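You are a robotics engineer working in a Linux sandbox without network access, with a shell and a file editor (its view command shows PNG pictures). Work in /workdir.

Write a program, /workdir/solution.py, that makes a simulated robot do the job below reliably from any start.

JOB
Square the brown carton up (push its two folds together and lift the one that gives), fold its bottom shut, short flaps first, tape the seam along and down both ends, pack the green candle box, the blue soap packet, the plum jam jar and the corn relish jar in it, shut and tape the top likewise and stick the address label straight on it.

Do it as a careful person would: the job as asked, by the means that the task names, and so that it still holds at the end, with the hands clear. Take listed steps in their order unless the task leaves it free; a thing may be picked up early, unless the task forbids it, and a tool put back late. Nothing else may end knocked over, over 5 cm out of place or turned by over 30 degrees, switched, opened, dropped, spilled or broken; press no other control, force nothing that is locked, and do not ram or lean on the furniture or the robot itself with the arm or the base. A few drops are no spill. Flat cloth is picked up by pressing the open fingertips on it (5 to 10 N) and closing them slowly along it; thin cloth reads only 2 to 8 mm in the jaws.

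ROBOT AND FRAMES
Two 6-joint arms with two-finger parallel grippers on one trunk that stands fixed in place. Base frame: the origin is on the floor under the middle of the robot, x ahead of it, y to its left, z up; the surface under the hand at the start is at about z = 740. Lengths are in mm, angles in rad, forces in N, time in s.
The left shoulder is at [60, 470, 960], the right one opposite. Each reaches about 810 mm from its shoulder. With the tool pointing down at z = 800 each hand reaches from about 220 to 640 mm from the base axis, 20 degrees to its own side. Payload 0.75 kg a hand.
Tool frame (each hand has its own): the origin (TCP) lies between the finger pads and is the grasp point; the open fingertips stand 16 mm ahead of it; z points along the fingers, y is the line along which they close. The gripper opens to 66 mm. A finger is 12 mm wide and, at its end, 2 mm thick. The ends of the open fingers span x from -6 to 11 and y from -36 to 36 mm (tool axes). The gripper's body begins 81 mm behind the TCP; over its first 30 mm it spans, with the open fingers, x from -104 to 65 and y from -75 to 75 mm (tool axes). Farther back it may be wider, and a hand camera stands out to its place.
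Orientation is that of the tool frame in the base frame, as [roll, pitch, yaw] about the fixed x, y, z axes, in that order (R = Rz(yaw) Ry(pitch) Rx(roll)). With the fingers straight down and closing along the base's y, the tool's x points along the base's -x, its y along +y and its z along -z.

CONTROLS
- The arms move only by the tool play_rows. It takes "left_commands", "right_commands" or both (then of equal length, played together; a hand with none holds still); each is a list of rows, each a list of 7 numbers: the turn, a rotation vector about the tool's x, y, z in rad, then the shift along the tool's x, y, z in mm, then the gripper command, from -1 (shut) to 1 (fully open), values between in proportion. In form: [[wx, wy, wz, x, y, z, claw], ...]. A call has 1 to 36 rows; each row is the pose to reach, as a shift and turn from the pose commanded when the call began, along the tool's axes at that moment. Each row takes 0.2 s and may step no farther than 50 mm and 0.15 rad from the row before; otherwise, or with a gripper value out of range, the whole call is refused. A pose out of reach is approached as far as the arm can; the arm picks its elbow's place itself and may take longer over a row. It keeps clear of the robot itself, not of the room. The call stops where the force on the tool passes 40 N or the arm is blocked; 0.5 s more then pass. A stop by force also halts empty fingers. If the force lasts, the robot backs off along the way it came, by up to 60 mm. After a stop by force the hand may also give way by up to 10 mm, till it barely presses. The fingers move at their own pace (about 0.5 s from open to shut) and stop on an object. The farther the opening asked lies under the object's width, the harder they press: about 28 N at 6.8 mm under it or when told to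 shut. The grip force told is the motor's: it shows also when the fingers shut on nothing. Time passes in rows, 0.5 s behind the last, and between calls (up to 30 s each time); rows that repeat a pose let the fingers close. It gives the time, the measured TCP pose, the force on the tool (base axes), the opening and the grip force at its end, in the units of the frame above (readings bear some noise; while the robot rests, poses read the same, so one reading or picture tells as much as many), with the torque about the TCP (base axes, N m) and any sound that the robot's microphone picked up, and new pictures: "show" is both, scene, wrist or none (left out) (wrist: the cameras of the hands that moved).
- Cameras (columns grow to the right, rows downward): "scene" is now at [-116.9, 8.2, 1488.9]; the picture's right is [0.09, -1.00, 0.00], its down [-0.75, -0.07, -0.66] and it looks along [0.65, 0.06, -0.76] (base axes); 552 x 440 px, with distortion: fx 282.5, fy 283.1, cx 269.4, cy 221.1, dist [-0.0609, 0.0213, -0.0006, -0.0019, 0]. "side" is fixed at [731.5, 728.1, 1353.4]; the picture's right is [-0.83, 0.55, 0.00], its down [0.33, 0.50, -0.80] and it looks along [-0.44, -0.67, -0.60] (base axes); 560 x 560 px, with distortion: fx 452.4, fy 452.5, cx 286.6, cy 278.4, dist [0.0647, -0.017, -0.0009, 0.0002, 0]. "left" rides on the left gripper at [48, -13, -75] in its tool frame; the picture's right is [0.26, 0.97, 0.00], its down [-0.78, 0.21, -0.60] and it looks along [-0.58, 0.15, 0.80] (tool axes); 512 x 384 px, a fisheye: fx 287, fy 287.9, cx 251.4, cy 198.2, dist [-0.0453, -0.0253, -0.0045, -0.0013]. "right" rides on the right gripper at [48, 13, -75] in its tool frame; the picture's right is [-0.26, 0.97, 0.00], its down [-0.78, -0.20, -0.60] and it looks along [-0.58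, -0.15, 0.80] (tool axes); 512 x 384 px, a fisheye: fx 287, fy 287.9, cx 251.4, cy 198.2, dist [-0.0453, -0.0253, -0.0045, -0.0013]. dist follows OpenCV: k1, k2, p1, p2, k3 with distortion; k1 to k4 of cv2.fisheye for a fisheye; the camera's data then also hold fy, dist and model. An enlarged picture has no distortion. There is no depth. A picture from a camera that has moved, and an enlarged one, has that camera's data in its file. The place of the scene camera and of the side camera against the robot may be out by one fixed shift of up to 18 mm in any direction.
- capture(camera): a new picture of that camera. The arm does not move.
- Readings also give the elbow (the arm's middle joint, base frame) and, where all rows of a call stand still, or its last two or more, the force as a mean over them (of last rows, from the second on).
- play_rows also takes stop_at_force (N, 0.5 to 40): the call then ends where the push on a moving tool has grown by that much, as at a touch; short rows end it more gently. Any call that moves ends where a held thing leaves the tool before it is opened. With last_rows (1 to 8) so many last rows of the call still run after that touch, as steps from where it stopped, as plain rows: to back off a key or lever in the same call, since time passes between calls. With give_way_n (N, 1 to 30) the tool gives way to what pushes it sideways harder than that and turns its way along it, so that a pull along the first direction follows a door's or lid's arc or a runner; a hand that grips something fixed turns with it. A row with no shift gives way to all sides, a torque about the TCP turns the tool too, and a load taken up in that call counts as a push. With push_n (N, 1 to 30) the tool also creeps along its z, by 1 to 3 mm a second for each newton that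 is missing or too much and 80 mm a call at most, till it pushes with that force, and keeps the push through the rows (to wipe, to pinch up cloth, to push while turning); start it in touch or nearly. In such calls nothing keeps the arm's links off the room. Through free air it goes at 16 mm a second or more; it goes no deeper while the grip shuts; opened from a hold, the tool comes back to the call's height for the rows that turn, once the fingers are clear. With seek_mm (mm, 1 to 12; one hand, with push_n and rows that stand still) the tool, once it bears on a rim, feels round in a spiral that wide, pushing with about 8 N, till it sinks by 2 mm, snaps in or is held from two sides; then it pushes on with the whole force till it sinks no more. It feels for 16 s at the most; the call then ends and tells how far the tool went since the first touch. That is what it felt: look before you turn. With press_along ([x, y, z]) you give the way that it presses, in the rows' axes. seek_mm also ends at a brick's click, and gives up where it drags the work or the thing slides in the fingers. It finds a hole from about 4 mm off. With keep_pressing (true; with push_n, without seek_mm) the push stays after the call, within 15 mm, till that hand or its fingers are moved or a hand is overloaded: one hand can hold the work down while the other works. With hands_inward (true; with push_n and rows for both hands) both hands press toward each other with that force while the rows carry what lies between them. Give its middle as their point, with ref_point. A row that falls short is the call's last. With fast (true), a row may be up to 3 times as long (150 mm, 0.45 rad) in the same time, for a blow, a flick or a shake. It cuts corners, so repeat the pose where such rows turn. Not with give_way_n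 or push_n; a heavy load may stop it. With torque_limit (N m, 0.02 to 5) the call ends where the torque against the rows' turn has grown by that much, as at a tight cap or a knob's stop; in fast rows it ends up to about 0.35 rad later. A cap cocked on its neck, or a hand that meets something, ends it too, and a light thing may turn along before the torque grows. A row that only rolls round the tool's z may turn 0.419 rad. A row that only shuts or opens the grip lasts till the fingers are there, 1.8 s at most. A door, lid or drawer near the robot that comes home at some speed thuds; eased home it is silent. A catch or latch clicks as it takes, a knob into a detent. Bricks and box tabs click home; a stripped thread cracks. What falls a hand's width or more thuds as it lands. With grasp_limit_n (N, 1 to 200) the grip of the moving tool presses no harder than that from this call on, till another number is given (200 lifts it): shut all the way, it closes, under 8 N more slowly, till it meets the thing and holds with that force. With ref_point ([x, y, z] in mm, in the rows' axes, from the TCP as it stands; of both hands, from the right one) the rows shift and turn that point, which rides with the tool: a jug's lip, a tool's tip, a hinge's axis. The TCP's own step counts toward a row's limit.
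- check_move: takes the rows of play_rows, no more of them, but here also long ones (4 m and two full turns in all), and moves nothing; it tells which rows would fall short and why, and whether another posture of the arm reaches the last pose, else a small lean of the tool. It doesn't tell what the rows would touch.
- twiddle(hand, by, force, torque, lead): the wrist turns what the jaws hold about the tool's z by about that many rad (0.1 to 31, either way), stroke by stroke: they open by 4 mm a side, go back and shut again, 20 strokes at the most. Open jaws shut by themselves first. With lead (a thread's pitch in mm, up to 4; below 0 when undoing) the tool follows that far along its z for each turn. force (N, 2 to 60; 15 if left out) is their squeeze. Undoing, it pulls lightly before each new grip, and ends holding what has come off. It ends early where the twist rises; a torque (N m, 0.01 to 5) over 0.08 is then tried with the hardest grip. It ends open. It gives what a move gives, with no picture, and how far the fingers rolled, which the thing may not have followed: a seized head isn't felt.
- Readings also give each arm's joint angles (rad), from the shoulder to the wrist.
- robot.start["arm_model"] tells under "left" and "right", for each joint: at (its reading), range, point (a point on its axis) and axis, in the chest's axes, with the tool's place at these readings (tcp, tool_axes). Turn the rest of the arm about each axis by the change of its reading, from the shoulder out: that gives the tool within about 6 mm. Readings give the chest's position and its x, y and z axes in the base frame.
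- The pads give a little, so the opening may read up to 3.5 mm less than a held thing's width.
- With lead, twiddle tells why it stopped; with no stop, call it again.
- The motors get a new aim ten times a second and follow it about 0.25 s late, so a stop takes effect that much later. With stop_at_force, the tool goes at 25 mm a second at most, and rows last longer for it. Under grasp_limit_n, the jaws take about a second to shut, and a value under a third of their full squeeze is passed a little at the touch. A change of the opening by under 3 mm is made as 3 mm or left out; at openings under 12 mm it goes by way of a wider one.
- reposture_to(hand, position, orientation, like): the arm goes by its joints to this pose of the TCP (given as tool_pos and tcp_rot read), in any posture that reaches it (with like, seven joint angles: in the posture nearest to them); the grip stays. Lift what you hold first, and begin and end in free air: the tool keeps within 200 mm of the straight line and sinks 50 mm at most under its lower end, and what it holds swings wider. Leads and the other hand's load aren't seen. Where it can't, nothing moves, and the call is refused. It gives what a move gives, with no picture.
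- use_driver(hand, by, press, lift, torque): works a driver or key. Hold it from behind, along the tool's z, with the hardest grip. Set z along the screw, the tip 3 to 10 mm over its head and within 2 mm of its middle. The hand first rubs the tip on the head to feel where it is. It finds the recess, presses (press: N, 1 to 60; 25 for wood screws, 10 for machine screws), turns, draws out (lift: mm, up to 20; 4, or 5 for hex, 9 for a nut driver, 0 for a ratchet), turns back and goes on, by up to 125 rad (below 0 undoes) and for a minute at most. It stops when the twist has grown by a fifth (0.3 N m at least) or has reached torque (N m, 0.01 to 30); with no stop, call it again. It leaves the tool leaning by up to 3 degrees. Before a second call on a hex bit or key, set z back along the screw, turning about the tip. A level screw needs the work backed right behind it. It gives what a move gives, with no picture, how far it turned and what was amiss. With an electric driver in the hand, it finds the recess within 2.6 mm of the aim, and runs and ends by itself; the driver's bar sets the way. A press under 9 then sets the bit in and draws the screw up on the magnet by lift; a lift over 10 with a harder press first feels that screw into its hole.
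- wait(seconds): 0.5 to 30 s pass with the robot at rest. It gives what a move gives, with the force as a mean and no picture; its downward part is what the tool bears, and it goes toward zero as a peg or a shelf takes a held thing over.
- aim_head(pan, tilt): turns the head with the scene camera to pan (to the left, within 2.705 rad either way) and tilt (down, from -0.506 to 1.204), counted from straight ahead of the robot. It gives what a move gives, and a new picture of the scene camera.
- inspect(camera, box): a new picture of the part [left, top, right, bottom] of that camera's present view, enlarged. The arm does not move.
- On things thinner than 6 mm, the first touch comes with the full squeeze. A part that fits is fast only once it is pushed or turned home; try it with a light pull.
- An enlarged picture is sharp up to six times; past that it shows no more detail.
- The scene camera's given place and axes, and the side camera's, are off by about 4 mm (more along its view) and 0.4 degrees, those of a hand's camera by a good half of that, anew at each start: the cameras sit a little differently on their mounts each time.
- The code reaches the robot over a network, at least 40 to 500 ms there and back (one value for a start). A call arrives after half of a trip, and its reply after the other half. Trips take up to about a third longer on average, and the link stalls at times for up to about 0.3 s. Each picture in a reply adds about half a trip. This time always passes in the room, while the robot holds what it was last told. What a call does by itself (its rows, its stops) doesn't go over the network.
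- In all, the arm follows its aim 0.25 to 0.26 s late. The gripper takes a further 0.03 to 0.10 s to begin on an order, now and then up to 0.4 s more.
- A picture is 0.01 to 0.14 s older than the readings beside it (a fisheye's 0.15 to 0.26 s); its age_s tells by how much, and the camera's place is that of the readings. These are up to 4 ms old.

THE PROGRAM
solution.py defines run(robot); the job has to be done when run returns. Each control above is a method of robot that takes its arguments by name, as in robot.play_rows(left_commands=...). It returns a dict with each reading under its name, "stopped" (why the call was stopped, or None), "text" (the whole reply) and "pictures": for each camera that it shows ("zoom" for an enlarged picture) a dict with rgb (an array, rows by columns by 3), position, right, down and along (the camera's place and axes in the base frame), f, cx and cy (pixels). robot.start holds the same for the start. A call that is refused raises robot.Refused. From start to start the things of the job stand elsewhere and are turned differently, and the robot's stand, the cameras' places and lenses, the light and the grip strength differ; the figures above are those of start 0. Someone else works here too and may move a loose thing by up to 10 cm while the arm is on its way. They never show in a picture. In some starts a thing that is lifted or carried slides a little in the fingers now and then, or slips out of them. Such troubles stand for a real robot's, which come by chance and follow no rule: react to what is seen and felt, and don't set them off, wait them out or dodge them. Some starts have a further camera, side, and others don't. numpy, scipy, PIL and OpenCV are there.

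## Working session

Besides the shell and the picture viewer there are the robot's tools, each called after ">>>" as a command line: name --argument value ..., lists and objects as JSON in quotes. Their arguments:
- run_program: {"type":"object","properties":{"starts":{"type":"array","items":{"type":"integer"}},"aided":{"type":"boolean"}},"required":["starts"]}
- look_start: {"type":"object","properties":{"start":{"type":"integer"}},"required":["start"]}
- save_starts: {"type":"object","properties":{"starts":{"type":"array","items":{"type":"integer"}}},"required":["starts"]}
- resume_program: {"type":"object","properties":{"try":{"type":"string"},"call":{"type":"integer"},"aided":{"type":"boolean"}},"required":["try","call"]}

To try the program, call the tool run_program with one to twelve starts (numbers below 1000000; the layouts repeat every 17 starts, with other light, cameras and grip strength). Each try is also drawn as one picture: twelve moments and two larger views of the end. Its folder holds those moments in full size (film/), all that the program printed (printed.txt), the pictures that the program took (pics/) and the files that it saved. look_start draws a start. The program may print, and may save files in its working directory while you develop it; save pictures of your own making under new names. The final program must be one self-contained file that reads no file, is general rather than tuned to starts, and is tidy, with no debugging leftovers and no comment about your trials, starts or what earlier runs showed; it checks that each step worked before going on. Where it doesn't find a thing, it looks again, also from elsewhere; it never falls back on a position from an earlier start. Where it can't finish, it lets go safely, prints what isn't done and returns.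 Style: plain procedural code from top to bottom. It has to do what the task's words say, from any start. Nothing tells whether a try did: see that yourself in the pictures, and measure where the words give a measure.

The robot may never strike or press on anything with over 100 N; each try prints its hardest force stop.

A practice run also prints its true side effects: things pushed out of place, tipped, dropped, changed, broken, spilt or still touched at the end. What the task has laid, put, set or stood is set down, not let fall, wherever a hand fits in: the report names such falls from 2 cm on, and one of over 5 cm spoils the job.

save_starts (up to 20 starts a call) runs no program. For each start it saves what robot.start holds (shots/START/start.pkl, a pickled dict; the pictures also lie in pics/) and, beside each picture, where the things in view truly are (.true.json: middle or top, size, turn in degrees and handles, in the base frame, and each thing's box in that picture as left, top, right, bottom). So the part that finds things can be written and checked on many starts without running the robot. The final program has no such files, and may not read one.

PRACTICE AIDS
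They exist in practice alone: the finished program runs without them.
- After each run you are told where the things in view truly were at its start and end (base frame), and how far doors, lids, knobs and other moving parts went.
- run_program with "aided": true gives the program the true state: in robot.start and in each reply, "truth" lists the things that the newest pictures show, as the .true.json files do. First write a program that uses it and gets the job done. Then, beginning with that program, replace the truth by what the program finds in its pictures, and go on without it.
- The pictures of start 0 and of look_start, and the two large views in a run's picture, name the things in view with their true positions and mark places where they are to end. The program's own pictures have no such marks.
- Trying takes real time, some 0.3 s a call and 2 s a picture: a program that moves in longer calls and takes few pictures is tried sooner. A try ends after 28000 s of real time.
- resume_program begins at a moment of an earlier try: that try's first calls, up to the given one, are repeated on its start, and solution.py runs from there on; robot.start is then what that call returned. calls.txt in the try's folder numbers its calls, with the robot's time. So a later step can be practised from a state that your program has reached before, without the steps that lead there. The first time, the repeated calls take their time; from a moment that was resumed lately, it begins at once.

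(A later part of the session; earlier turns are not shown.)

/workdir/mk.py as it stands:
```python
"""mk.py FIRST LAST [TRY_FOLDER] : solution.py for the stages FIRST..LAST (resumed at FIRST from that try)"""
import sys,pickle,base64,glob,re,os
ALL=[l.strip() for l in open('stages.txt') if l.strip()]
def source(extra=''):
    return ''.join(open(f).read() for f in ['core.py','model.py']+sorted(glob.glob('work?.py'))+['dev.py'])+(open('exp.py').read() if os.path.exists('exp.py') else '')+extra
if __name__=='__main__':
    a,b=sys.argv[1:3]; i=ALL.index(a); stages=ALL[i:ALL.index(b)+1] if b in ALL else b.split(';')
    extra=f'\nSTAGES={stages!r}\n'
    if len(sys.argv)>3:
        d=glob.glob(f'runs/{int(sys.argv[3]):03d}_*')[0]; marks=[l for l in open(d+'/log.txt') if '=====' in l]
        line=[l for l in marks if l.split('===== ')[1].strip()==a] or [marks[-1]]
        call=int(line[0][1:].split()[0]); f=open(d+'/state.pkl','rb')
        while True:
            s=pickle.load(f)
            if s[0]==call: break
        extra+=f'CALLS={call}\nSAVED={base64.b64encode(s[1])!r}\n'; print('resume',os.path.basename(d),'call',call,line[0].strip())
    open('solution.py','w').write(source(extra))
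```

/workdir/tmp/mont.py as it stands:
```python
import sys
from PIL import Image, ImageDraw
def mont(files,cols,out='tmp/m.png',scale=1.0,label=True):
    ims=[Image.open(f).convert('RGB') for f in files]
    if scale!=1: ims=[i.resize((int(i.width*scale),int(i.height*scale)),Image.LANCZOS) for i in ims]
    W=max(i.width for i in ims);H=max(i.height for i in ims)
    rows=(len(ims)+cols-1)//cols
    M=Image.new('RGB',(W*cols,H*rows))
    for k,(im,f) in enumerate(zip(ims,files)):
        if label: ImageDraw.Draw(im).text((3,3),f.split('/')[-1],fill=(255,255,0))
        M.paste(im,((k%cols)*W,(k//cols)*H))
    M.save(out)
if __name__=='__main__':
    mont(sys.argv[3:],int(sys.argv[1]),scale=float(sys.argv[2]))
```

```bash
cd /workdir && cut -c1-210 runs/064_start3/log.txt | tail -16; cut -c1-210 runs/064_start5/log.txt | tail -16; ls runs/064_start3/pics/*.png runs/064_start5/pics/*.png | tr '\n' ' '; python3 tmp/mont.py 4 0.6 $(ls runs/064_start3/pics/*zoom.png | tail -5 | head -4) $(ls runs/064_start5/pics/*zoom.png | tail -5 | head -4)
```

```text
[5 7.7]    square_up left option 0/1 margin 0.40 q4 0.53 elbow 1.29 {'green candle box': 11, 'blue soap packet': 2, 'corn relish jar': 10}
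[6 15.6]    square_up right option 0/1 margin 0.72 q4 0.56 elbow 1.76 {}
[8 19.1] look [415.  -79.9] yaw 90 wall 2 (off [0.  0.1] 0 2) tilt=0 z=[740.0, 743.0] bbf=0 btf=0 bw=178 fbf=0 lbf=0 ltf=0 lw=2 rbf=-0
[20 30.8] squeezed l: e=[4.9 8.1 1.9] ae=0.6 gap=0.0 r: e=[ 2.2 -8.3 -1.1] ae=0.7 gap=65.9
[21 30.8] look [418.  -78.9] yaw 90 wall 2 (off [3. 1.] 0 0) tilt=0 z=[740.0, 744.0] bbf=0 btf=0 bw=178 fbf=0 ftf=0 lbf=0 ltf=0 lw=2 rbf=-0
[22 32.0] 5 l: e=[5.1 8.7 1.9] ae=0.6 gap=0.0 r: e=[  1.6 -12.1  -4.2] ae=0.8 gap=65.9
[23 32.0] tilt=1 z=[740.0, 750.0] bbf=0 btf=0 bw=178 fbf=0 ftf=0 lbf=0 ltf=0 lw=2
[24 33.3] 7 l: e=[ 6.3 11.9  2.1] ae=0.9 gap=0.0 r: e=[  3.6 -17.6  -4.3] ae=1.2 gap=65.9
[25 33.3] tilt=3 z=[740.0, 758.0] bbf=0 btf=0 bw=178 fbf=0 ftf=0 lbf=0 ltf=0 lw=2
[26 34.7] 10 l: e=[10.6 16.8  2.1] ae=1.5 gap=0.0 r: e=[  4.3 -16.5  -2.4] ae=1.1 gap=65.9
[27 34.7] tilt=9 z=[740.0, 780.0] bbf=0 btf=0 bw=178 fbf=-0 ftf=0 lbf=0 ltf=0 lw=2
[28 37.2] 18 l: e=[ 1.2  8.9 -4.9] ae=1.2 gap=0.0 r: e=[ 1.1 -5.7  3.3] ae=0.6 gap=65.9
[29 37.2] tilt=27 z=[740.0, 853.0] bbf=0 btf=0 bw=178 fbf=-0 ftf=0 lbf=0 ltf=0 lw=2
[30 37.2] !! ['stopped in row 10 (right hand): the force on the tool passed its limit at 49 N (the readings are from after the stop); the commanded pose is now the measured one']
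[30 40.0] TROUBLE stopped in row 10 (right hand): the force on the tool passed its limit at 49 N (the readings are from after the stop); the commanded pose is now the measured one
[31 40.0] END tilt=21 z=[740.0, 829.0] bbf=-1 btf=0 bw=148 fbf=-0 ftf=0 lbf=0 ltf=0 lw=32 rtf=-0
[5 2.8]    square_up left option 2/135 margin 0.60 q4 0.44 elbow 1.77 {}
[5 2.8]    square_up right option 2/12 margin 0.77 q4 0.36 elbow 1.70 {}
[5 2.8]    square_up left option 0/1 margin 0.60 q4 0.43 elbow 1.77 {}
[6 10.8]    square_up right option 0/1 margin 0.77 q4 0.36 elbow 1.84 {}
[8 15.3] look [315.   20.1] yaw 90 wall 2 (off [0.  0.1] 0 2) tilt=0 z=[740.0, 743.0] bbf=0 bw=178 ftf=0 ltf=0 lw=2 rbf=-0 rtf=-0 rw=2
[22 30.6] squeezed l: e=[ 8.9 10.6  2. ] ae=1.7 gap=0.0 r: e=[ 0.8 -3.4 -1.9] ae=0.3 gap=66.0
[23 30.6] look [317.5  25.1] yaw 89 wall 2 (off [2.5 5. ] -1 0) tilt=0 z=[740.0, 745.0] bbf=0 btf=0 bw=178 ftf=0 ltf=0 lw=2 rbf=-0 rtf=-0 rw=2
[24 32.1] 5 l: e=[8.9 9.1 2. ] ae=1.6 gap=0.0 r: e=[-3.2 -9.1 -9.5] ae=1.7 gap=66.0
[25 32.1] tilt=1 z=[741.0, 749.0] bbf=0 btf=0 bw=178 ftf=0 ltf=0 lw=2 rbf=-0 rtf=-0 rw=2
[26 33.6] 7 l: e=[10.5 12.5  1.9] ae=2.0 gap=0.0 r: e=[ -4.3 -14.1 -13.3] ae=2.6 gap=66.0
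[27 33.6] tilt=2 z=[741.0, 754.0] bbf=0 btf=0 bw=178 ftf=0 ltf=0 lw=2 rbf=-0 rtf=-0 rw=2
[28 35.4] 10 l: e=[14.9 16.5  2. ] ae=2.8 gap=0.0 r: e=[ -6.8 -15.2 -21.9] ae=3.8 gap=66.0
[29 35.4] tilt=4 z=[740.0, 761.0] bbf=12 btf=0 bw=174 ftf=0 ltf=0 lw=6 rbf=-11 rtf=-0 rw=6
[30 35.4] !! ['stopped in row 5 (right hand): the arm was blocked (hand on something outside); the commanded pose is now the measured one']
[30 37.5] TROUBLE stopped in row 5 (right hand): the arm was blocked (hand on something outside); the commanded pose is now the measured one
[31 37.5] END tilt=0 z=[740.0, 743.0] bbf=-0 btf=-0 bw=178 ftf=0 ltf=0 lw=2 rbf=0 rtf=0 rw=2
runs/064_start3/pics/000_left.png runs/064_start3/pics/000_right.png runs/064_start3/pics/000_scene.png runs/064_start3/pics/000_side.png runs/064_start3/pics/004_scene.png runs/064_start3/pics/005_zoom.png runs/064_start3/pics/006_zoom.png runs/064_start3/pics/010_zoom.png runs/064_start3/pics/025_zoom.png runs/064_start3/pics/028_zoom.png runs/064_start3/pics/030_zoom.png runs/064_start3/pics/032_zoom.png runs/064_start3/pics/035_zoom.png runs/064_start3/pics/037_zoom.png runs/064_start5/pics/000_left.png runs/064_start5/pics/000_right.png runs/064_start5/pics/000_scene.png runs/064_start5/pics/000_side.png runs/064_start5/pics/003_scene.png runs/064_start5/pics/004_zoom.png runs/064_start5/pics/005_zoom.png runs/064_start5/pics/009_zoom.png runs/064_start5/pics/027_zoom.png runs/064_start5/pics/029_zoom.png runs/064_start5/pics/032_zoom.png runs/064_start5/pics/034_zoom.png runs/064_start5/pics/036_zoom.png 
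```

View /workdir/tmp/m.png

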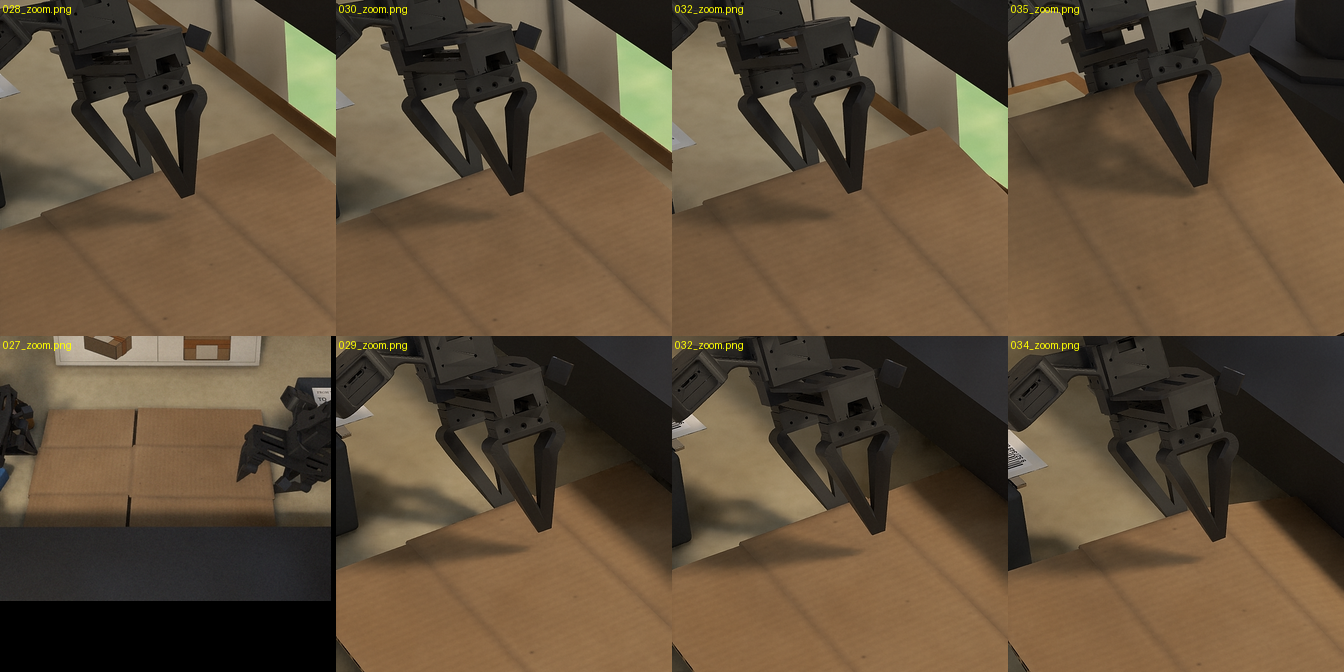

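```bash
cd /workdir && ls && wc -l core.py model.py work1.py dev.py mk.py dry.py && cat core.py
```

```text
core.py
dev.py
dry.py
lib2.py
mk.py
model.py
old
pics
runs
shots
solution.py
stages.txt
start0
tmp
vis.py
work1.py
  460 core.py
   57 model.py
  264 work1.py
   88 dev.py
   17 mk.py
   52 dry.py
  938 total
"""Make up a carton, pack it, tape it shut and label it.

Lengths are in mm and angles in degrees; only joint angles are in rad.
A key is what a hand is to reach: (position, axes, opening of the jaws).
"""
import cv2
import numpy as np
from scipy.spatial.transform import Rotation

HANDS = ('left', 'right')
SIDE = {'left': 1.0, 'right': -1.0}
X, Y, Z = np.eye(3)
TABLE = 740.0
OPEN = 66.0
LIMITS = np.array([[-3.0, 3.0], [-1.78, 1.19], [0.07, 3.07],
                   [-3.0, 3.0], [-1.80, 2.16], [-3.0, 3.0]])
ELBOW = np.array([59.55, 0.0, 300.0])
UPPER_ARM, FOREARM, HAND = np.linalg.norm(ELBOW), 300.0, 199.7
CRANK = np.arctan2(ELBOW[0], ELBOW[2])

LINK = {}   # the robot and its last reply
ARM = {}    # for each hand: its aim, its command and what it carries
WORLD = {}  # what has been seen


class Trouble(Exception):
    """A step did not work."""


# ---------------------------------------------------------------- geometry

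def sind(a):
    return np.sin(np.radians(a))


def cosd(a):
    return np.cos(np.radians(a))


def unit(v):
    return np.asarray(v, float) / np.linalg.norm(v)


def turn(axis, degrees):
    return Rotation.from_rotvec(unit(axis) * np.radians(degrees)).as_matrix()


def about_z(rad):
    c, s = np.cos(rad), np.sin(rad)
    return np.array([[c, -s, 0], [s, c, 0], [0, 0, 1.0]])


def about_y(rad):
    c, s = np.cos(rad), np.sin(rad)
    return np.array([[c, 0, s], [0, 1.0, 0], [-s, 0, c]])


def rotvec(R):
    return Rotation.from_matrix(R).as_rotvec()


def angle_between(A, B):
    return np.degrees(np.arccos(np.clip((np.trace(A.T @ B) - 1) / 2, -1, 1)))


def wrap(degrees, period=360):
    return (degrees + period / 2) % period - period / 2


def heading(yaw):
    return np.array([cosd(yaw), sind(yaw), 0.0])


def yaw_of(v):
    return np.degrees(np.arctan2(v[1], v[0]))


def axes(z, y):
    """Tool axes with the fingers along z, closing as nearly as can be along y."""
    z = unit(z)
    y = unit(y - z * (y @ z))
    return np.column_stack([np.cross(y, z), y, z])


def leaning(toward, lean, flip=1):
    """Fingers down, tips leaning one way and side by side; flip=1 turns the camera that way."""
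    return axes(toward * sind(lean) - Z * cosd(lean), flip * np.cross(toward, Z))


def tips_at(point, R, opening, finger=0):
    """The key that puts one fingertip (finger=1 or -1, along y) or their middle at a point."""
    return point - R @ [2, finger * (opening / 2 + 1), 16], R, opening


def shifted(key, shift, opening=None):
    return key[0] + shift, key[1], key[2] if opening is None else opening


def blend(a, b, t):
    R = a[1] @ Rotation.from_rotvec(rotvec(a[1].T @ b[1]) * t).as_matrix()
    return a[0] + (b[0] - a[0]) * t, R, b[2]


def divide(paths, step, bend):
    """Cut paths that are played together into steps of at most that length and angle."""
    out = {h: [] for h in paths}
    for i in range(1, len(next(iter(paths.values())))):
        size = max(max(np.linalg.norm(p[i][0] - p[i - 1][0]) / step,
                       angle_between(p[i][1], p[i - 1][1]) / bend) for p in paths.values())
        n = max(1, int(np.ceil(size - 1e-6)))
        for h, p in paths.items():
            out[h] += [blend(p[i - 1], p[i], (j + 1) / n) for j in range(n)]
    return out


# -------------------------------------------------------------- kinematics

def shoulder(hand):
    return np.array([60.0, 470.0 * SIDE[hand], 960.0])


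def forward(hand, q):
    s = -SIDE[hand]
    waist = about_z(s * q[0])
    fore = waist @ about_y(q[1] + q[2])
    R = fore @ about_z(s * q[3]) @ about_y(q[4]) @ about_z(s * q[5])
    return shoulder(hand) + waist @ about_y(q[1]) @ ELBOW + FOREARM * fore[:, 2] + HAND * R[:, 2], R


def joint_margin(q):
    return min((q - LIMITS[:, 0]).min(), (LIMITS[:, 1] - q).min())


def postures(hand, position, R):
    """The joint angles, within their ranges, that give this pose."""
    s = -SIDE[hand]
    w = position - HAND * R[:, 2] - shoulder(hand)
    d = np.linalg.norm(w)
    if not 60 < d < UPPER_ARM + FOREARM - 1:
        return []
    waist = np.arctan2(w[1], w[0])
    pitch = np.arctan2(np.hypot(w[0], w[1]), w[2])
    upper = pitch - CRANK - np.arccos((UPPER_ARM**2 + d * d - FOREARM**2) / (2 * UPPER_ARM * d))
    fore = pitch + np.arccos((FOREARM**2 + d * d - UPPER_ARM**2) / (2 * FOREARM * d))
    M = (about_z(waist) @ about_y(fore)).T @ R
    found = [np.array([s * waist, upper, fore - upper, s * np.arctan2(k * M[1, 2], k * M[0, 2]),
                       k * np.arccos(np.clip(M[2, 2], -1, 1)),
                       s * np.arctan2(k * M[2, 1], -k * M[2, 0])]) for k in (1, -1)]
    return [q for q in found if joint_margin(q) > 0]


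def inverse(hand, position, R, near):
    return min(postures(hand, position, R), key=lambda q: np.abs(q - near).sum(), default=None)


def softness(q):
    """How far each joint trails its command through friction, and how far it sags."""
    reach = UPPER_ARM * np.sin(q[1] + CRANK) + FOREARM * np.sin(q[1] + q[2])
    return (np.array([4, 11 + 0.021 * reach, 9.5, 4, 6, 4]) / 1000,
            np.array([0, 0.07 * (reach - 235), 0, 0, 3, 0]) / 1000)


# ---------------------------------------------------------------- readings

def joints(hand):
    return np.delete(np.array(LINK['reply'][hand + '_joint angles'], float), 2)


def pose(hand):
    reply = LINK['reply']
    return (np.array(reply[hand + '_tool_pos'], float),
            Rotation.from_euler('xyz', reply[hand + '_tcp_rot']).as_matrix())


def gap(hand):
    return LINK['reply'][hand + '_finger_gap']


def aim(hand):
    return ARM[hand]['aim']


def lag(hand, direction):
    """How far the hand stays behind its aim: a measure of how hard it presses."""
    return (aim(hand)[0] - pose(hand)[0]) @ direction


def read_posture(hand):
    q = inverse(hand, *pose(hand), joints(hand))
    return joints(hand) if q is None else q


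# ------------------------------------------------------------------ motion

def adopt(hand):
    """Take the measured pose for the commanded one, as the robot does after a stop."""
    arm, q = ARM[hand], read_posture(hand)
    friction, sag = softness(q)
    arm.update(command=pose(hand), aim=(*pose(hand), arm['aim'][2]), q=q, target=q + arm['bias'],
               slack=np.clip((sag - arm['bias']) / friction, -1, 1))


def connect(robot):
    LINK.update(robot=robot, reply=robot.start)
    for hand in HANDS:
        ARM[hand] = {'aim': (None, None, OPEN), 'bias': np.zeros(6), 'load': None}
        adopt(hand)


def commands_for(hand, keys):
    """Commands that lead the soft joints through the keys, and the arm's state after them."""
    arm = dict(ARM[hand])
    out = [(*arm['command'], arm['aim'][2])]
    for position, R, opening in keys:
        q = inverse(hand, position, R, arm['q'])
        if q is None or np.abs(q - arm['q']).max() > 0.7:
            raise Trouble(f'the {hand} hand cannot reach {position.round()}')
        target = q + arm['bias']
        slack = np.clip(arm['slack'] + (target - arm['target']) / 0.001, -1, 1)
        arm.update(q=q, target=target, slack=slack, aim=(position, R, opening))
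        friction, sag = softness(q)
        out.append((*forward(hand, target + friction * slack - sag), opening))
    return out, arm


def play(keys, step=25.0, bend=6.0, **options):
    """Move through {hand: [key, ...]}, by at most step mm and bend degrees a row."""
    count = max(len(k) for k in keys.values())
    wanted = divide({h: [aim(h), *k, *[k[-1]] * (count - len(k))] for h, k in keys.items()},
                    step, bend)
    planned = {h: commands_for(h, k) for h, k in wanted.items()}
    path = divide({h: p[0] for h, p in planned.items()}, 49.0, 8.45)
    total = len(next(iter(path.values())))
    size = int(np.ceil(total / np.ceil(total / 36)))
    ARM.update({h: p[1] for h, p in planned.items()})
    for first in range(0, total, size):
        rows = {}
        for h in path:
            p0, R0 = ARM[h]['command']
            part = path[h][first:first + size]
            rows[h + '_commands'] = [[*map(float, (*rotvec(R0.T @ R), *R0.T @ (p - p0))),
                                      float(np.clip(w / 33 - 1, -1, 1))] for p, R, w in part]
            ARM[h]['command'] = part[-1][:2]
        reply = LINK['reply'] = LINK['robot'].play_rows(**rows, **options)
        LINK['heard'] = LINK.get('heard', '') + ''.join(
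            line for line in reply['text'].split('\n') if 'heard' in line)
        short = [h for h in path if h + ' hand out of reach' in reply['text']]
        for h in path if reply['stopped'] else short:
            adopt(h)
        if short:
            raise Trouble(f'the {short[0]} hand fell short')
        if reply['stopped']:
            if 'held thing' not in reply['stopped'] or any(ARM[h]['load'] is not None for h in path):
                raise Trouble(reply['stopped'])
            row = first + int(reply['stopped'].split('row ')[1].split()[0].strip(':')) - 1
            return play({h: k[row * len(k) // total:] for h, k in wanted.items()},
                        step, bend, **options)


def move(hand, *keys, **options):
    play({hand: keys}, **options)


def nudge(hand, shift, opening=None, **options):
    move(hand, shifted(aim(hand), shift, opening), **options)


def withdraw(hand, distance, **options):
    nudge(hand, -distance * aim(hand)[1][:, 2], **options)


def jaws(hand, opening, **options):
    move(hand, *[shifted(aim(hand), 0, opening)] * 3, **options)


def settle(*hands, rounds=3):
    """Correct the joints until the hands stand where they are aimed."""
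    for _ in range(rounds):
        off = [h for h in hands if np.linalg.norm(pose(h)[0] - aim(h)[0]) > 1.2
               or angle_between(pose(h)[1], aim(h)[1]) > 1.2]
        if not off:
            return
        for h in off:
            error = ARM[h]['q'] - read_posture(h)
            error[np.abs(error) < 0.0015] = 0
            ARM[h]['bias'] = np.clip(ARM[h]['bias'] + 0.8 * error, -0.04, 0.04)
        play({h: [aim(h)] for h in off})


def feel(hands, direction, reach, step=3.0, press=2.5):
    """Step along a direction until each hand trails by press mm more than it did."""
    before = {h: lag(h, direction) for h in hands}
    for _ in range(int(reach / step)):
        play({h: [shifted(aim(h), step * direction)] for h in hands})
        hands = [h for h in hands if lag(h, direction) - before[h] < press]
        if not hands:
            return
    raise Trouble(f'the {hands[0]} hand felt nothing')


# ---------------------------------------------------------------- planning

def block(centre, size, R=np.eye(3)):
    return np.asarray(centre, float), np.asarray(size, float) / 2, R


ROOM = {'table': block([500, 0, TABLE - 100], [2000, 3000, 200]),
        'stand': block([-20, 0, 790], [400, 1400, 130])}


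def hand_balls(opening):
    """Balls (x, y, z, radius) that stand for the hand, in tool axes."""
    finger = ((-3, 2, 13, 3), (8, 2, 13, 3), (-5, 4, 0, 6), (9, 4, 0, 6), (-10, 7, -20, 8),
              (11, 7, -20, 8), (-17, 13, -42, 10), (13, 13, -42, 10), (0, 12, -62, 16))
    balls = [(x, s * (opening / 2 + y), z, r) for s in (1, -1) for x, y, z, r in finger]
    balls += [(x, s * y, -87, 14) for s in (1, -1) for x in (-10, 10) for y in (12, 37, 62)]
    balls += [(49, 0, -75, 16), (-45, 0, -110, 15), (-76, 0, -103, 25), (-100, 0, -103, 25),
              (0, 0, -122, 33), (0, 0, -160, 33), (0, 0, -200, 33)]
    return np.array(balls, float)


def arm_balls(hand, Q, opening):
    """Centres and radii of the balls that stand for the arm and its load in the postures Q."""
    Q, s = np.atleast_2d(Q), -SIDE[hand]
    upper = Rotation.from_euler('ZY', np.c_[s * Q[:, 0], Q[:, 1]])
    fore = Rotation.from_euler('ZY', np.c_[s * Q[:, 0], Q[:, 1] + Q[:, 2]])
    R = (fore * Rotation.from_euler('ZYZ', np.c_[s * Q[:, 3], Q[:, 4], s * Q[:, 5]])).as_matrix()
    elbow = (shoulder(hand) + upper.apply(ELBOW))[:, None]
    wrist = elbow + fore.apply(FOREARM * Z)[:, None]
    balls = hand_balls(opening)
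    if ARM[hand]['load'] is not None:
        balls = np.vstack([balls, ARM[hand]['load']])
    t = np.arange(1, 7)[None, :, None] / 6
    centres = [wrist + np.einsum('nij,mj->nmi', R, balls[:, :3] + HAND * Z),
               wrist + (elbow - wrist) * t, elbow + (shoulder(hand) - elbow) * t[:, :3]]
    return np.concatenate(centres, 1), np.r_[balls[:, 3], 40, 40, 28, 28, 30, 40, 35, 35, 35]


def clearances(hand, Q, opening, skip=()):
    """For each thing, how far the arm keeps from it in each of the postures Q."""
    centres, radii = arm_balls(hand, Q, opening)
    out = {}
    for name, (centre, half, R) in {**ROOM, **WORLD['blocks']}.items():
        if name not in skip:
            d = np.abs((centres - centre) @ R) - half
            outside = np.linalg.norm(np.maximum(d, 0), axis=2)
            out[name] = (outside + np.minimum(d.max(2), 0) - radii).min(1)
    if 'arm' not in skip:
        other = HANDS[hand == 'left']
        theirs, their_radii = arm_balls(other, ARM[other]['q'], aim(other)[2])
        d = np.linalg.norm(centres[:, :, None] - theirs, axis=3) - radii[:, None] - their_radii
        out['arm'] = d.min((1, 2)) - 10
    return out


def clearance(hand, Q, opening, skip=()):
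    return np.min(list(clearances(hand, Q, opening, skip).values()), 0)


def trace(hand, keys, q):
    """The postures along the keys from q on, or None where the arm cannot follow."""
    out = [q]
    for position, R, _ in divide({hand: keys}, 30, 7)[hand]:
        q = inverse(hand, position, R, out[-1])
        if q is None or np.abs(q - out[-1]).max() > 0.6:
            return None
        out.append(q)
    return np.array(out)


def choose(hand, options, skip=('carton', 'arm'), held=False):
    """Of some lists of keys, the number of the one with most to spare, and its first posture.

    With held, the arm has to begin in the kind of posture that it has now.
    """
    found = []
    for i, keys in enumerate(options):
        for q in postures(hand, *keys[0][:2]):
            change = np.abs(q - ARM[hand]['q'])
            Q = None if held and change[3:].max() > 1.5 else trace(hand, keys, q)
            if Q is None:
                continue
            room = clearance(hand, Q, max(k[2] for k in keys), skip).min()
            spare = min(0.2, *map(joint_margin, Q))
            bent = min(0.35, np.abs(Q[:, 4]).min(), 1.5 * (Q[:, 2].min() - CRANK))
            found.append((50 * spare + 30 * bent + min(room, 20) - 0.25 * change.sum() - 0.1 * i, i, q))
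    if not found:
        raise Trouble(f'the {hand} hand cannot reach {options[0][0][0].round()}')
    return max(found, key=lambda f: f[0])[1:]


def free_way(hand, goal, opening):
    """Postures that lead round the things to the goal posture."""
    start, rng, best = ARM[hand]['q'], np.random.default_rng(0), None
    room_start, room_goal = clearance(hand, [start, goal], opening) - 2
    for i in range(500):
        spread = min(0.5, 0.1 + i / 300) * np.array([0.7, 0.6, 0.7, 1, 1, 1])
        vias = [np.clip(start + (goal - start) * t + rng.normal([0, -0.15, 0, 0, 0, 0], spread),
                        LIMITS[:, 0] + 0.1, LIMITS[:, 1] - 0.1)
                for t in ([], [0.5], [0.1, 0.9])[min(i, 1 + i % 2)]]
        nodes = [start, *vias, goal]
        path = np.vstack([np.linspace(a, b, int(np.abs(b - a).max() / 0.07) + 2)[1:]
                          for a, b in zip(nodes, nodes[1:])])
        need = np.minimum(25, np.minimum(room_start + 60 * np.abs(path - start).max(1),
                                         room_goal + 60 * np.abs(path - goal).max(1)))
        lack = max(0, (need - clearance(hand, path, opening)).max())
        twist = np.abs(np.diff(path[:, 3]))[np.abs(path[1:, 4]) < 0.2].sum()
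        cost = len(path) + 20 * lack + 8 * twist
        if best is None or cost < best[0]:
            best = cost, lack, path
        if best[1] == 0 and (i == 0 or i > 40):
            break
    if best[1] > 15:
        raise Trouble(f'no free way for the {hand} hand')
    return best[2]


def travel(hand, goal, opening, step=48):
    """Go round the things to the goal posture."""
    ARM[hand]['bias'] = np.zeros(6)
    for _ in range(3):
        path = free_way(hand, goal, max(opening, aim(hand)[2]))
        try:
            move(hand, *[(*forward(hand, q), opening) for q in path], step=step, bend=8)
        except Trouble as trouble:
            if 'fell short' not in str(trouble):
                raise
        if np.abs(joints(hand) - goal).max() < 0.3:
            return
        ARM[hand]['q'] = read_posture(hand)
    raise Trouble(f'the {hand} arm does not take the posture')


def approach(options, look, skip=('carton', 'arm')):
    """Bring each hand to the start of its best list of keys, look again, and return the lists.

    options gives each hand a function that makes the lists from what was last seen.
    """
    for _ in range(4):
        picked = {}
        for hand, make in options.items():
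            lists = make()
            picked[hand], q = choose(hand, lists, skip)
            travel(hand, q, lists[picked[hand]][0][2])
        look()
        keys = {hand: make()[picked[hand]] for hand, make in options.items()}
        if all(np.linalg.norm(k[0][0] - aim(h)[0]) < 18 for h, k in keys.items()):
            play({h: k[:1] for h, k in keys.items()})
            settle(*keys)
            return keys
    raise Trouble('the work does not stay put')


def park(*hands):
    """Stand clear of the work and of the head camera's view."""
    for hand in hands:
        out = heading(15 * SIDE[hand])
        position = shoulder(hand) + 260 * out + 130 * Z
        q = max(postures(hand, position, leaning(out, 0, -1)), key=joint_margin)
        travel(hand, q, aim(hand)[2])
```

```bash
cd /workdir && cat model.py work1.py
```

```text
# --------------------------------------------------------------- the carton
# Carton axes: u runs along the long walls (away from the right arm), n across them
# (toward the left arm). A point (a, b, c) is counted from the middle of the upper opening.

LONG, SHORT, HIGH, FLAP, CARD = 240.0, 170.0, 101.0, 85.0, 3.5
RIM = {'standing': TABLE + FLAP + HIGH + 1, 'upright': TABLE + HIGH + 2}
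GOODS = {'green candle box': (100, 40, 40), 'blue soap packet': (70, 45, 30),
         'plum jam jar': (52, 52, 67), 'corn relish jar': (52, 52, 67)}


def box_axes():
    u = WORLD['box']['u']
    return u, np.cross(Z, u)


def set_box(**changes):
    """Note how the carton is: its state, its middle on the table, u and the walls' angle."""
    box = WORLD.setdefault('box', {})
    box.update(changes)
    box['middle'] = np.r_[box['middle'][:2], TABLE]
    u, n = box_axes()
    length = LONG + SHORT * abs(cosd(box['wall'])) + 2 * CARD
    width = SHORT * sind(box['wall']) + 2 * CARD
    if box['state'] == 'lying':
        size = np.array([length, HIGH + 2 * FLAP, width])
    else:
        size = np.array([length, width, RIM[box['state']] - TABLE + box.get('flaps_up', FLAP)])
        size[1] += 2 * box.get('spread', 0)
    WORLD['blocks']['carton'] = block(box['middle'] + Z * size[2] / 2, size, np.c_[u, n, Z])


def at(a, b, c):
    u, n = box_axes()
    return WORLD['box']['middle'] + a * u + b * n + (RIM[WORLD['box']['state']] - TABLE + c) * Z


def where(point):
    return np.array([*box_axes(), Z]) @ (point - at(0, 0, 0))


def on_long_flap(side, a, r, fold):
    """A point on a long flap's outer face, r from its crease; side=1 is the left arm's side."""
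    return at(a, side * (SHORT / 2 + 1 - r * sind(fold) + 2 * cosd(fold)),
              r * cosd(fold) + 2 * sind(fold))


def on_short_flap(end, b, r, fold):
    """A point on a short flap's outer face, r from its crease; end=1 is the far end."""
    return at(end * (LONG / 2 - r * sind(fold) + 2 * cosd(fold)), b,
              r * cosd(fold) + 2 * sind(fold) - 4)


def slanting(azimuth, lean, flip):
    """Fingers down, their tips leaning the way that is turned from u toward n by azimuth."""
    return leaning(turn(Z, azimuth) @ WORLD['box']['u'], lean, flip)


# ------------------------------------------------- squaring and standing up

STATION_YAW = 35.0


def left_fold_keys(walls, share, swing, tilt, offset):
    """The shut left fingers follow the left fold, then creep up the left wall."""
    u, n = box_axes()
    keys = []
    for wall in walls:
        height = np.interp(wall, [45, 65, 100], [2, 12, 30])
        squeeze = np.interp(wall, [20, 70], [10, 0])
        along = ((LONG + SHORT) / 2 + 1 - squeeze - share * SHORT * (1 - cosd(wall)) + CARD * sind(wall)
                 - max(0, height - CARD) * np.tan(np.radians(90 - max(wall, 45))))
        R = turn(u, -tilt) @ turn(Z, swing) @ leaning(-u, max(22, wall - 56), 1)
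        keys.append((WORLD['box']['middle'] + along * u + offset * n + height * Z - R @ [11, 0, 16], R, 0))
    return keys


def right_fold_keys(walls, share, lean, offset, flip):
    """The right fold rides between the open right fingers: one behind it, one on top."""
    u, n = box_axes()
    R = axes(u * sind(lean) - Z * cosd(lean), flip * u)
    drop, keys = OPEN * sind(lean), []
    for wall in walls:
        squeeze = np.interp(wall, [20, 70], [10, 0])
        press = np.interp(wall, [70, 95, 125], [0, 7, 3])
        top = SHORT * sind(wall) + 2 * CARD
        height = max(top - drop, 0.5 + 0.6 * SHORT * sind(min(wall, 15))) - press
        inward = (top - height - CARD) * np.tan(np.radians(min(lean, 90 - wall)))
        along = (SHORT * (1 - cosd(wall)) - share * SHORT * (1 - cosd(min(wall, 100)))
                 - (LONG + SHORT) / 2 - 1 - CARD * sind(wall) + squeeze + inward)
        keys.append(tips_at(WORLD['box']['middle'] + along * u + offset * n + height * Z, R, OPEN, -flip))
    return keys


def square_up():
    """Push the folds together and lift the right one; bend the walls past square to set them."""
    rise, beyond = np.arange(0, 101, 4), np.arange(104, 129, 4)
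    lefts = [(share, swing, tilt, offset) for share in (0.8, 0.5, 0.2) for swing in (0, 20, -20, 40, -40)
             for tilt in (0, 15, 30) for offset in (0, 30, -30)]
    rights = [(lean, offset, flip) for lean in (25, 18) for offset in (0, 30, -30) for flip in (1, -1)]
    left = lefts[choose('left', [left_fold_keys(rise[::5], *k) for k in lefts], ('carton', 'arm', 'table'))[0]]
    share = left[0]
    right = rights[choose('right', [right_fold_keys([0, 8, 30, 60, 90, 128], share, *k) for k in rights],
                          ('carton', 'arm', 'table'))[0]]

    def options(hand):
        keys = left_fold_keys(rise, *left) if hand == 'left' else right_fold_keys(rise, share, *right)
        out = 24 * SIDE[hand] * WORLD['box']['u']
        return [[shifted(keys[0], out + 50 * Z), shifted(keys[0], out + 12 * Z), *keys]]

    keys = approach({h: lambda h=h: options(h) for h in HANDS}, look_at_carton)
    play({h: k[1:2] for h, k in keys.items()})
    settle(*HANDS)
    feel(HANDS, -Z, 30)
    fix = {h: Z * (pose(h)[0] - k[2][0])[2] for h, k in keys.items()}
    fix['left'] -= 2 * Z
    fix['right'] += 1 * Z
    play({h: [shifted(k[2], fix[h] + 22 * SIDE[h] * WORLD['box']['u']), shifted(k[2], fix[h])]
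          for h, k in keys.items()}, step=5)
    note('squeezed'); look_at_carton()
    for a, b in ((3, 5), (5, 7), (7, 10), (10, 18), (18, 99)):
        play({h: [shifted(key, fix[h]) for key in k[a:b]] for h, k in keys.items()}, step=14); note(str(b)); zoom_on(aim('right')[0], 120, 'side'); log(true_carton()[3])
    note('arc')
    u, n = box_axes()
    move('left', shifted(aim('left'), 15 * u + 10 * Z), shifted(aim('left'), 90 * u + 110 * Z), step=20)
    move('right', *[shifted(k, fix['right']) for k in right_fold_keys([*beyond, 120], share, *right)], step=12)
    front = WORLD['box']['middle'] + (SHORT / 2 - share * SHORT * (1 - cosd(100))) * u
    set_box(middle=front - SHORT / 2 * cosd(120) * u, wall=120)
    look_at_carton()
    if WORLD['box']['wall'] < 100:
        raise Trouble('the carton did not open')


def upper_wall():
    """The middle of the lying carton's upper wall."""
    box = WORLD['box']
    return (box['middle'] - SHORT / 2 * cosd(box['wall']) * box['u']
            + (SHORT * sind(box['wall']) + 1.5 * CARD) * Z)


def carrying_keys(slant, offset, delay, flip):
    """Pinch the upper bottom flap, then carry the carton, bottom up, to the station."""
    u, n = box_axes()
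    start, goal = upper_wall(), WORLD['station']

    def key(wall, M, bent, opening):
        flap, normal = M @ [0, cosd(bent), sind(bent)], M @ [0, -sind(bent), cosd(bent)]
        point = wall + M @ [offset, HIGH / 2, 0] + (FLAP - 17) * flap
        return point, axes(M[:, 0] * sind(slant) - flap * cosd(slant), flip * normal), opening

    lying = np.c_[u, n, Z]
    pinch = key(start, lying, 16, OPEN)
    keys = [shifted(pinch, -55 * pinch[1][:, 2] - 16 * Z), shifted(pinch, -12 * Z), shifted(pinch, 0, 0)]
    for t, height in ((0, 125), (0.05, 175), (0.15, 190), (0.3, 200), (0.5, 200), (0.75, 190), (1, 170), (1, 134)):
        M = turn(Z, (STATION_YAW - yaw_of(u)) * t**delay) @ turn(u, 90 * t) @ lying
        middle = (start + (goal - start) * t) * [1, 1, 0] + (TABLE + height) * Z
        keys.append(key(middle + M @ [-20 * t, 0, SHORT / 2], M, 16 + 10 * min(1, 2 * t), 0))
    return keys + [shifted(keys[-1], 0, OPEN), shifted(keys[-1], -55 * keys[-1][1][:, 2], OPEN)]


def stand_up():
    """The left hand keeps the carton open while the right one takes it and stands it up."""
    def holding():
        point = upper_wall() + 75 * WORLD['box']['u']
        keys = [tips_at(point, slanting(azimuth, lean, flip), 0) for azimuth in (180, 210, 240)
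                for lean in (25, 40) for flip in (1, -1)]
        return [[shifted(k, 45 * Z), shifted(k, -3 * Z), shifted(k, 60 * Z)] for k in keys]

    held = approach({'left': holding}, look_at_carton, ('carton',))['left']
    move('left', held[1], step=12)
    nudge('right', 45 * Z - 15 * WORLD['box']['u'], step=12)
    look_at_carton()
    if WORLD['box']['wall'] < 95:
        raise Trouble('the carton fell shut again')
    ways = [(slant, offset, delay, flip) for slant in (35, 45, 25) for offset in (0, -35)
            for delay in (1, 0.5, 2) for flip in (1, -1)]
    keys = approach({'right': lambda: [carrying_keys(*way) for way in ways]}, look_at_carton)['right']
    move('right', keys[1], step=15)
    move('right', keys[2], keys[2], keys[2], step=5)
    note('pinched')
    if not 1 < gap('right') < 7:
        raise Trouble('the flap is not between the fingers')
    move('left', held[2], step=20)
    park('left')
    move('right', *keys[3:-3], step=22)
    note('hanging')
    move('right', keys[-3], step=8)
    jaws('right', OPEN)
    move('right', keys[-1], step=15)
    set_box(state='standing', middle=WORLD['station'], u=heading(STATION_YAW), wall=72)
    look_at_carton()


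# --------------------------------------------------------- folding the flaps

def front_wall():
    """The middle of the front wall's upper crease, also while the carton is askew."""
    wall = WORLD['box']['wall']
    return at((SHORT / 2 + 2) * cosd(wall), (SHORT / 2 + 2) * sind(wall), 0)


def pinching_keys(lean, flip):
    """Pinch the front flap from above and draw the carton into its place."""
    def key(crease, u, opening):
        R = axes(-Z * cosd(lean) - u * sind(lean), flip * np.cross(Z, u))
        return tips_at(crease + 40 * u + 61 * Z, R, opening)

    u = heading(STATION_YAW)
    place = WORLD['station'] + (SHORT / 2 + 2) * np.cross(Z, u) + (RIM['standing'] - TABLE - 1) * Z
    pinch = key(front_wall(), WORLD['box']['u'], OPEN)
    return [shifted(pinch, 55 * Z), pinch, shifted(pinch, 0, 0), key(place, u, 0)]


def squaring_keys(lean):
    """Push the near flap beside the pinched wall: the carton comes square and the flap folds in."""
    u, n = box_axes()

    def key(wall, inward, height, opening, across):
        back = -u * cosd(wall) - n * sind(wall)
        out = np.cross(back, Z)
        point = front_wall() - (LONG / 2 + 2) * u + across * back + (2 - inward) * out + (height - 2) * Z
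        return tips_at(point, leaning(-out, lean, -1), opening)

    wall = min(WORLD['box']['wall'], 90)
    steps = ((0, 36, 3, 52, 50), (15, 42, 6, 52, 50), (30, 50, 8, 52, 50), (45, 55, 8, 40, 58),
             (60, 55, 6, 28, 68), (75, 52, 4, 16, 78), (90, 48, 2, 0, 80), (105, 46, 0, 0, 80))
    return [key(wall - 8, -25, 36, 52, 50), key(wall, 0, 36, 52, 50)] + [
        key(90, r * sind(fold) + more, r * cosd(fold), opening, across)
        for fold, r, more, opening, across in steps]


def creasing_keys(end, first, last, roll, flip):
    """Astride an end wall, one finger folds the short flap in and squeezes it against the wall.

    Bent that far, the flap springs back only to level.
    """
    u, n = box_axes()
    R = axes(-(Z * cosd(roll) + n * sind(roll)) * cosd(24) - end * u * sind(24), flip * end * u)
    steps = ((0, 66, 66), (25, 62, 66), (45, 56, 66), (70, 50, 66), (90, 48, 66), (110, 48, 66),
             (125, 47, 58), (140, 44, 44), (155, 40, 26), (165, 38, 15), (170, 38, 8))
    keys = [tips_at(on_short_flap(end, 0, r, fold), R, opening, -flip)
            for fold, r, opening in steps if first <= fold <= last]
    way_out = [k for k in keys[:0:-1]] + [shifted(keys[1], 55 * Z - 15 * end * u)]
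    return [shifted(keys[0], 20 * end * u + 8 * Z)] + keys + way_out


def crease(hand, end, first, last=170):
    keys = approach({hand: lambda: [creasing_keys(end, first, last, roll, flip)
                                    for roll in (0, 10, 20, 30, -10) for flip in (1, -1)]},
                    look_at_carton)[hand]
    half = len(keys) // 2 + 1
    move(hand, *keys[1:half], step=6)
    note('creased')
    move(hand, *keys[half:], step=10)


def fold_bottom_short_flaps():
    keys = approach({'left': lambda: [pinching_keys(lean, flip) for lean in (0, 10, 20) for flip in (1, -1)]},
                    look_at_carton)['left']
    move('left', keys[1], step=15)
    jaws('left', 0)
    if not 1 < gap('left') < 7:
        raise Trouble('the front flap is not between the fingers')
    move('left', keys[3], step=12)
    u = heading(STATION_YAW)
    set_box(middle=WORLD['station'] - SHORT / 2 * cosd(WORLD['box']['wall']) * u, u=u)
    look_at_carton()
    keys = approach({'right': lambda: [squaring_keys(lean) for lean in (55, 50)]}, look_at_carton)['right']
    move('right', *keys[1:], step=6)
    settle('right')
    set_box(middle=WORLD['station'], wall=88)
    look_at_carton()
    if WORLD['box']['wall'] < 83:
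        raise Trouble('the carton is not square')
    R = aim('right')[1]
    move('right', tips_at(on_short_flap(-1, 0, 48, 80), R, 0), tips_at(on_short_flap(-1, 0, 52, 50), R, 10),
         tips_at(at(-128, 0, 48), R, 40), tips_at(at(-140, 0, 10), R, 56), tips_at(at(-136, 0, -22), R, 56),
         tips_at(at(-127, 0, -22), R, 56), step=14)
    jaws('left', OPEN)
    nudge('left', 60 * Z)
    crease('left', 1, 0)
    withdraw('right', 30)
    crease('right', -1, 25)
    look_at_carton()


FOLDS = ((0, 0), (15, 12), (30, 22), (50, 26), (70, 28), (90, 30), (90, 50), (90, 70), (90, 90))


def front_flap_keys(lean, flip):
    R = slanting(-90, lean, flip)
    keys = [tips_at(on_long_flap(1, 88, 62, fold), R, 0) for fold, _ in FOLDS]
    return [shifted(keys[0], 25 * box_axes()[1])] + keys[:5] + [shifted(k, -4 * Z) for k in keys[5:]]


def back_flap_keys(azimuth, lean, flip):
    """One open finger folds the back flap; the other comes to rest on the front flap."""
    R = slanting(azimuth, lean, flip)
    keys = [tips_at(on_long_flap(-1, 80, 58, fold), R, OPEN, flip) for _, fold in FOLDS]
    return [shifted(keys[0], -40 * R[:, 2] - 15 * box_axes()[1])] + keys + [shifted(keys[-1], -7 * Z)]


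def fold_long_flaps():
    keys = approach({'left': lambda: [front_flap_keys(lean, flip) for lean in (40, 45) for flip in (1, -1)],
                     'right': lambda: [back_flap_keys(40, lean, flip) for lean in (45, 50) for flip in (1, -1)]},
                    look_at_carton)
    play({h: k[1:] for h, k in keys.items()}, step=7)
    note('folded')
    n = box_axes()[1]
    move('left', shifted(aim('left'), 20 * n + 40 * Z), shifted(aim('left'), 100 * n + 100 * Z))
    set_box(flaps_up=0)
    look_at_carton()


def survey():
    WORLD['blocks'] = {}
    park(*HANDS)
    look_at_table()
    middle = WORLD['box']['middle']
    WORLD['station'] = np.array([np.clip(middle[0] - 55, 365, 392), 5, TABLE])
```

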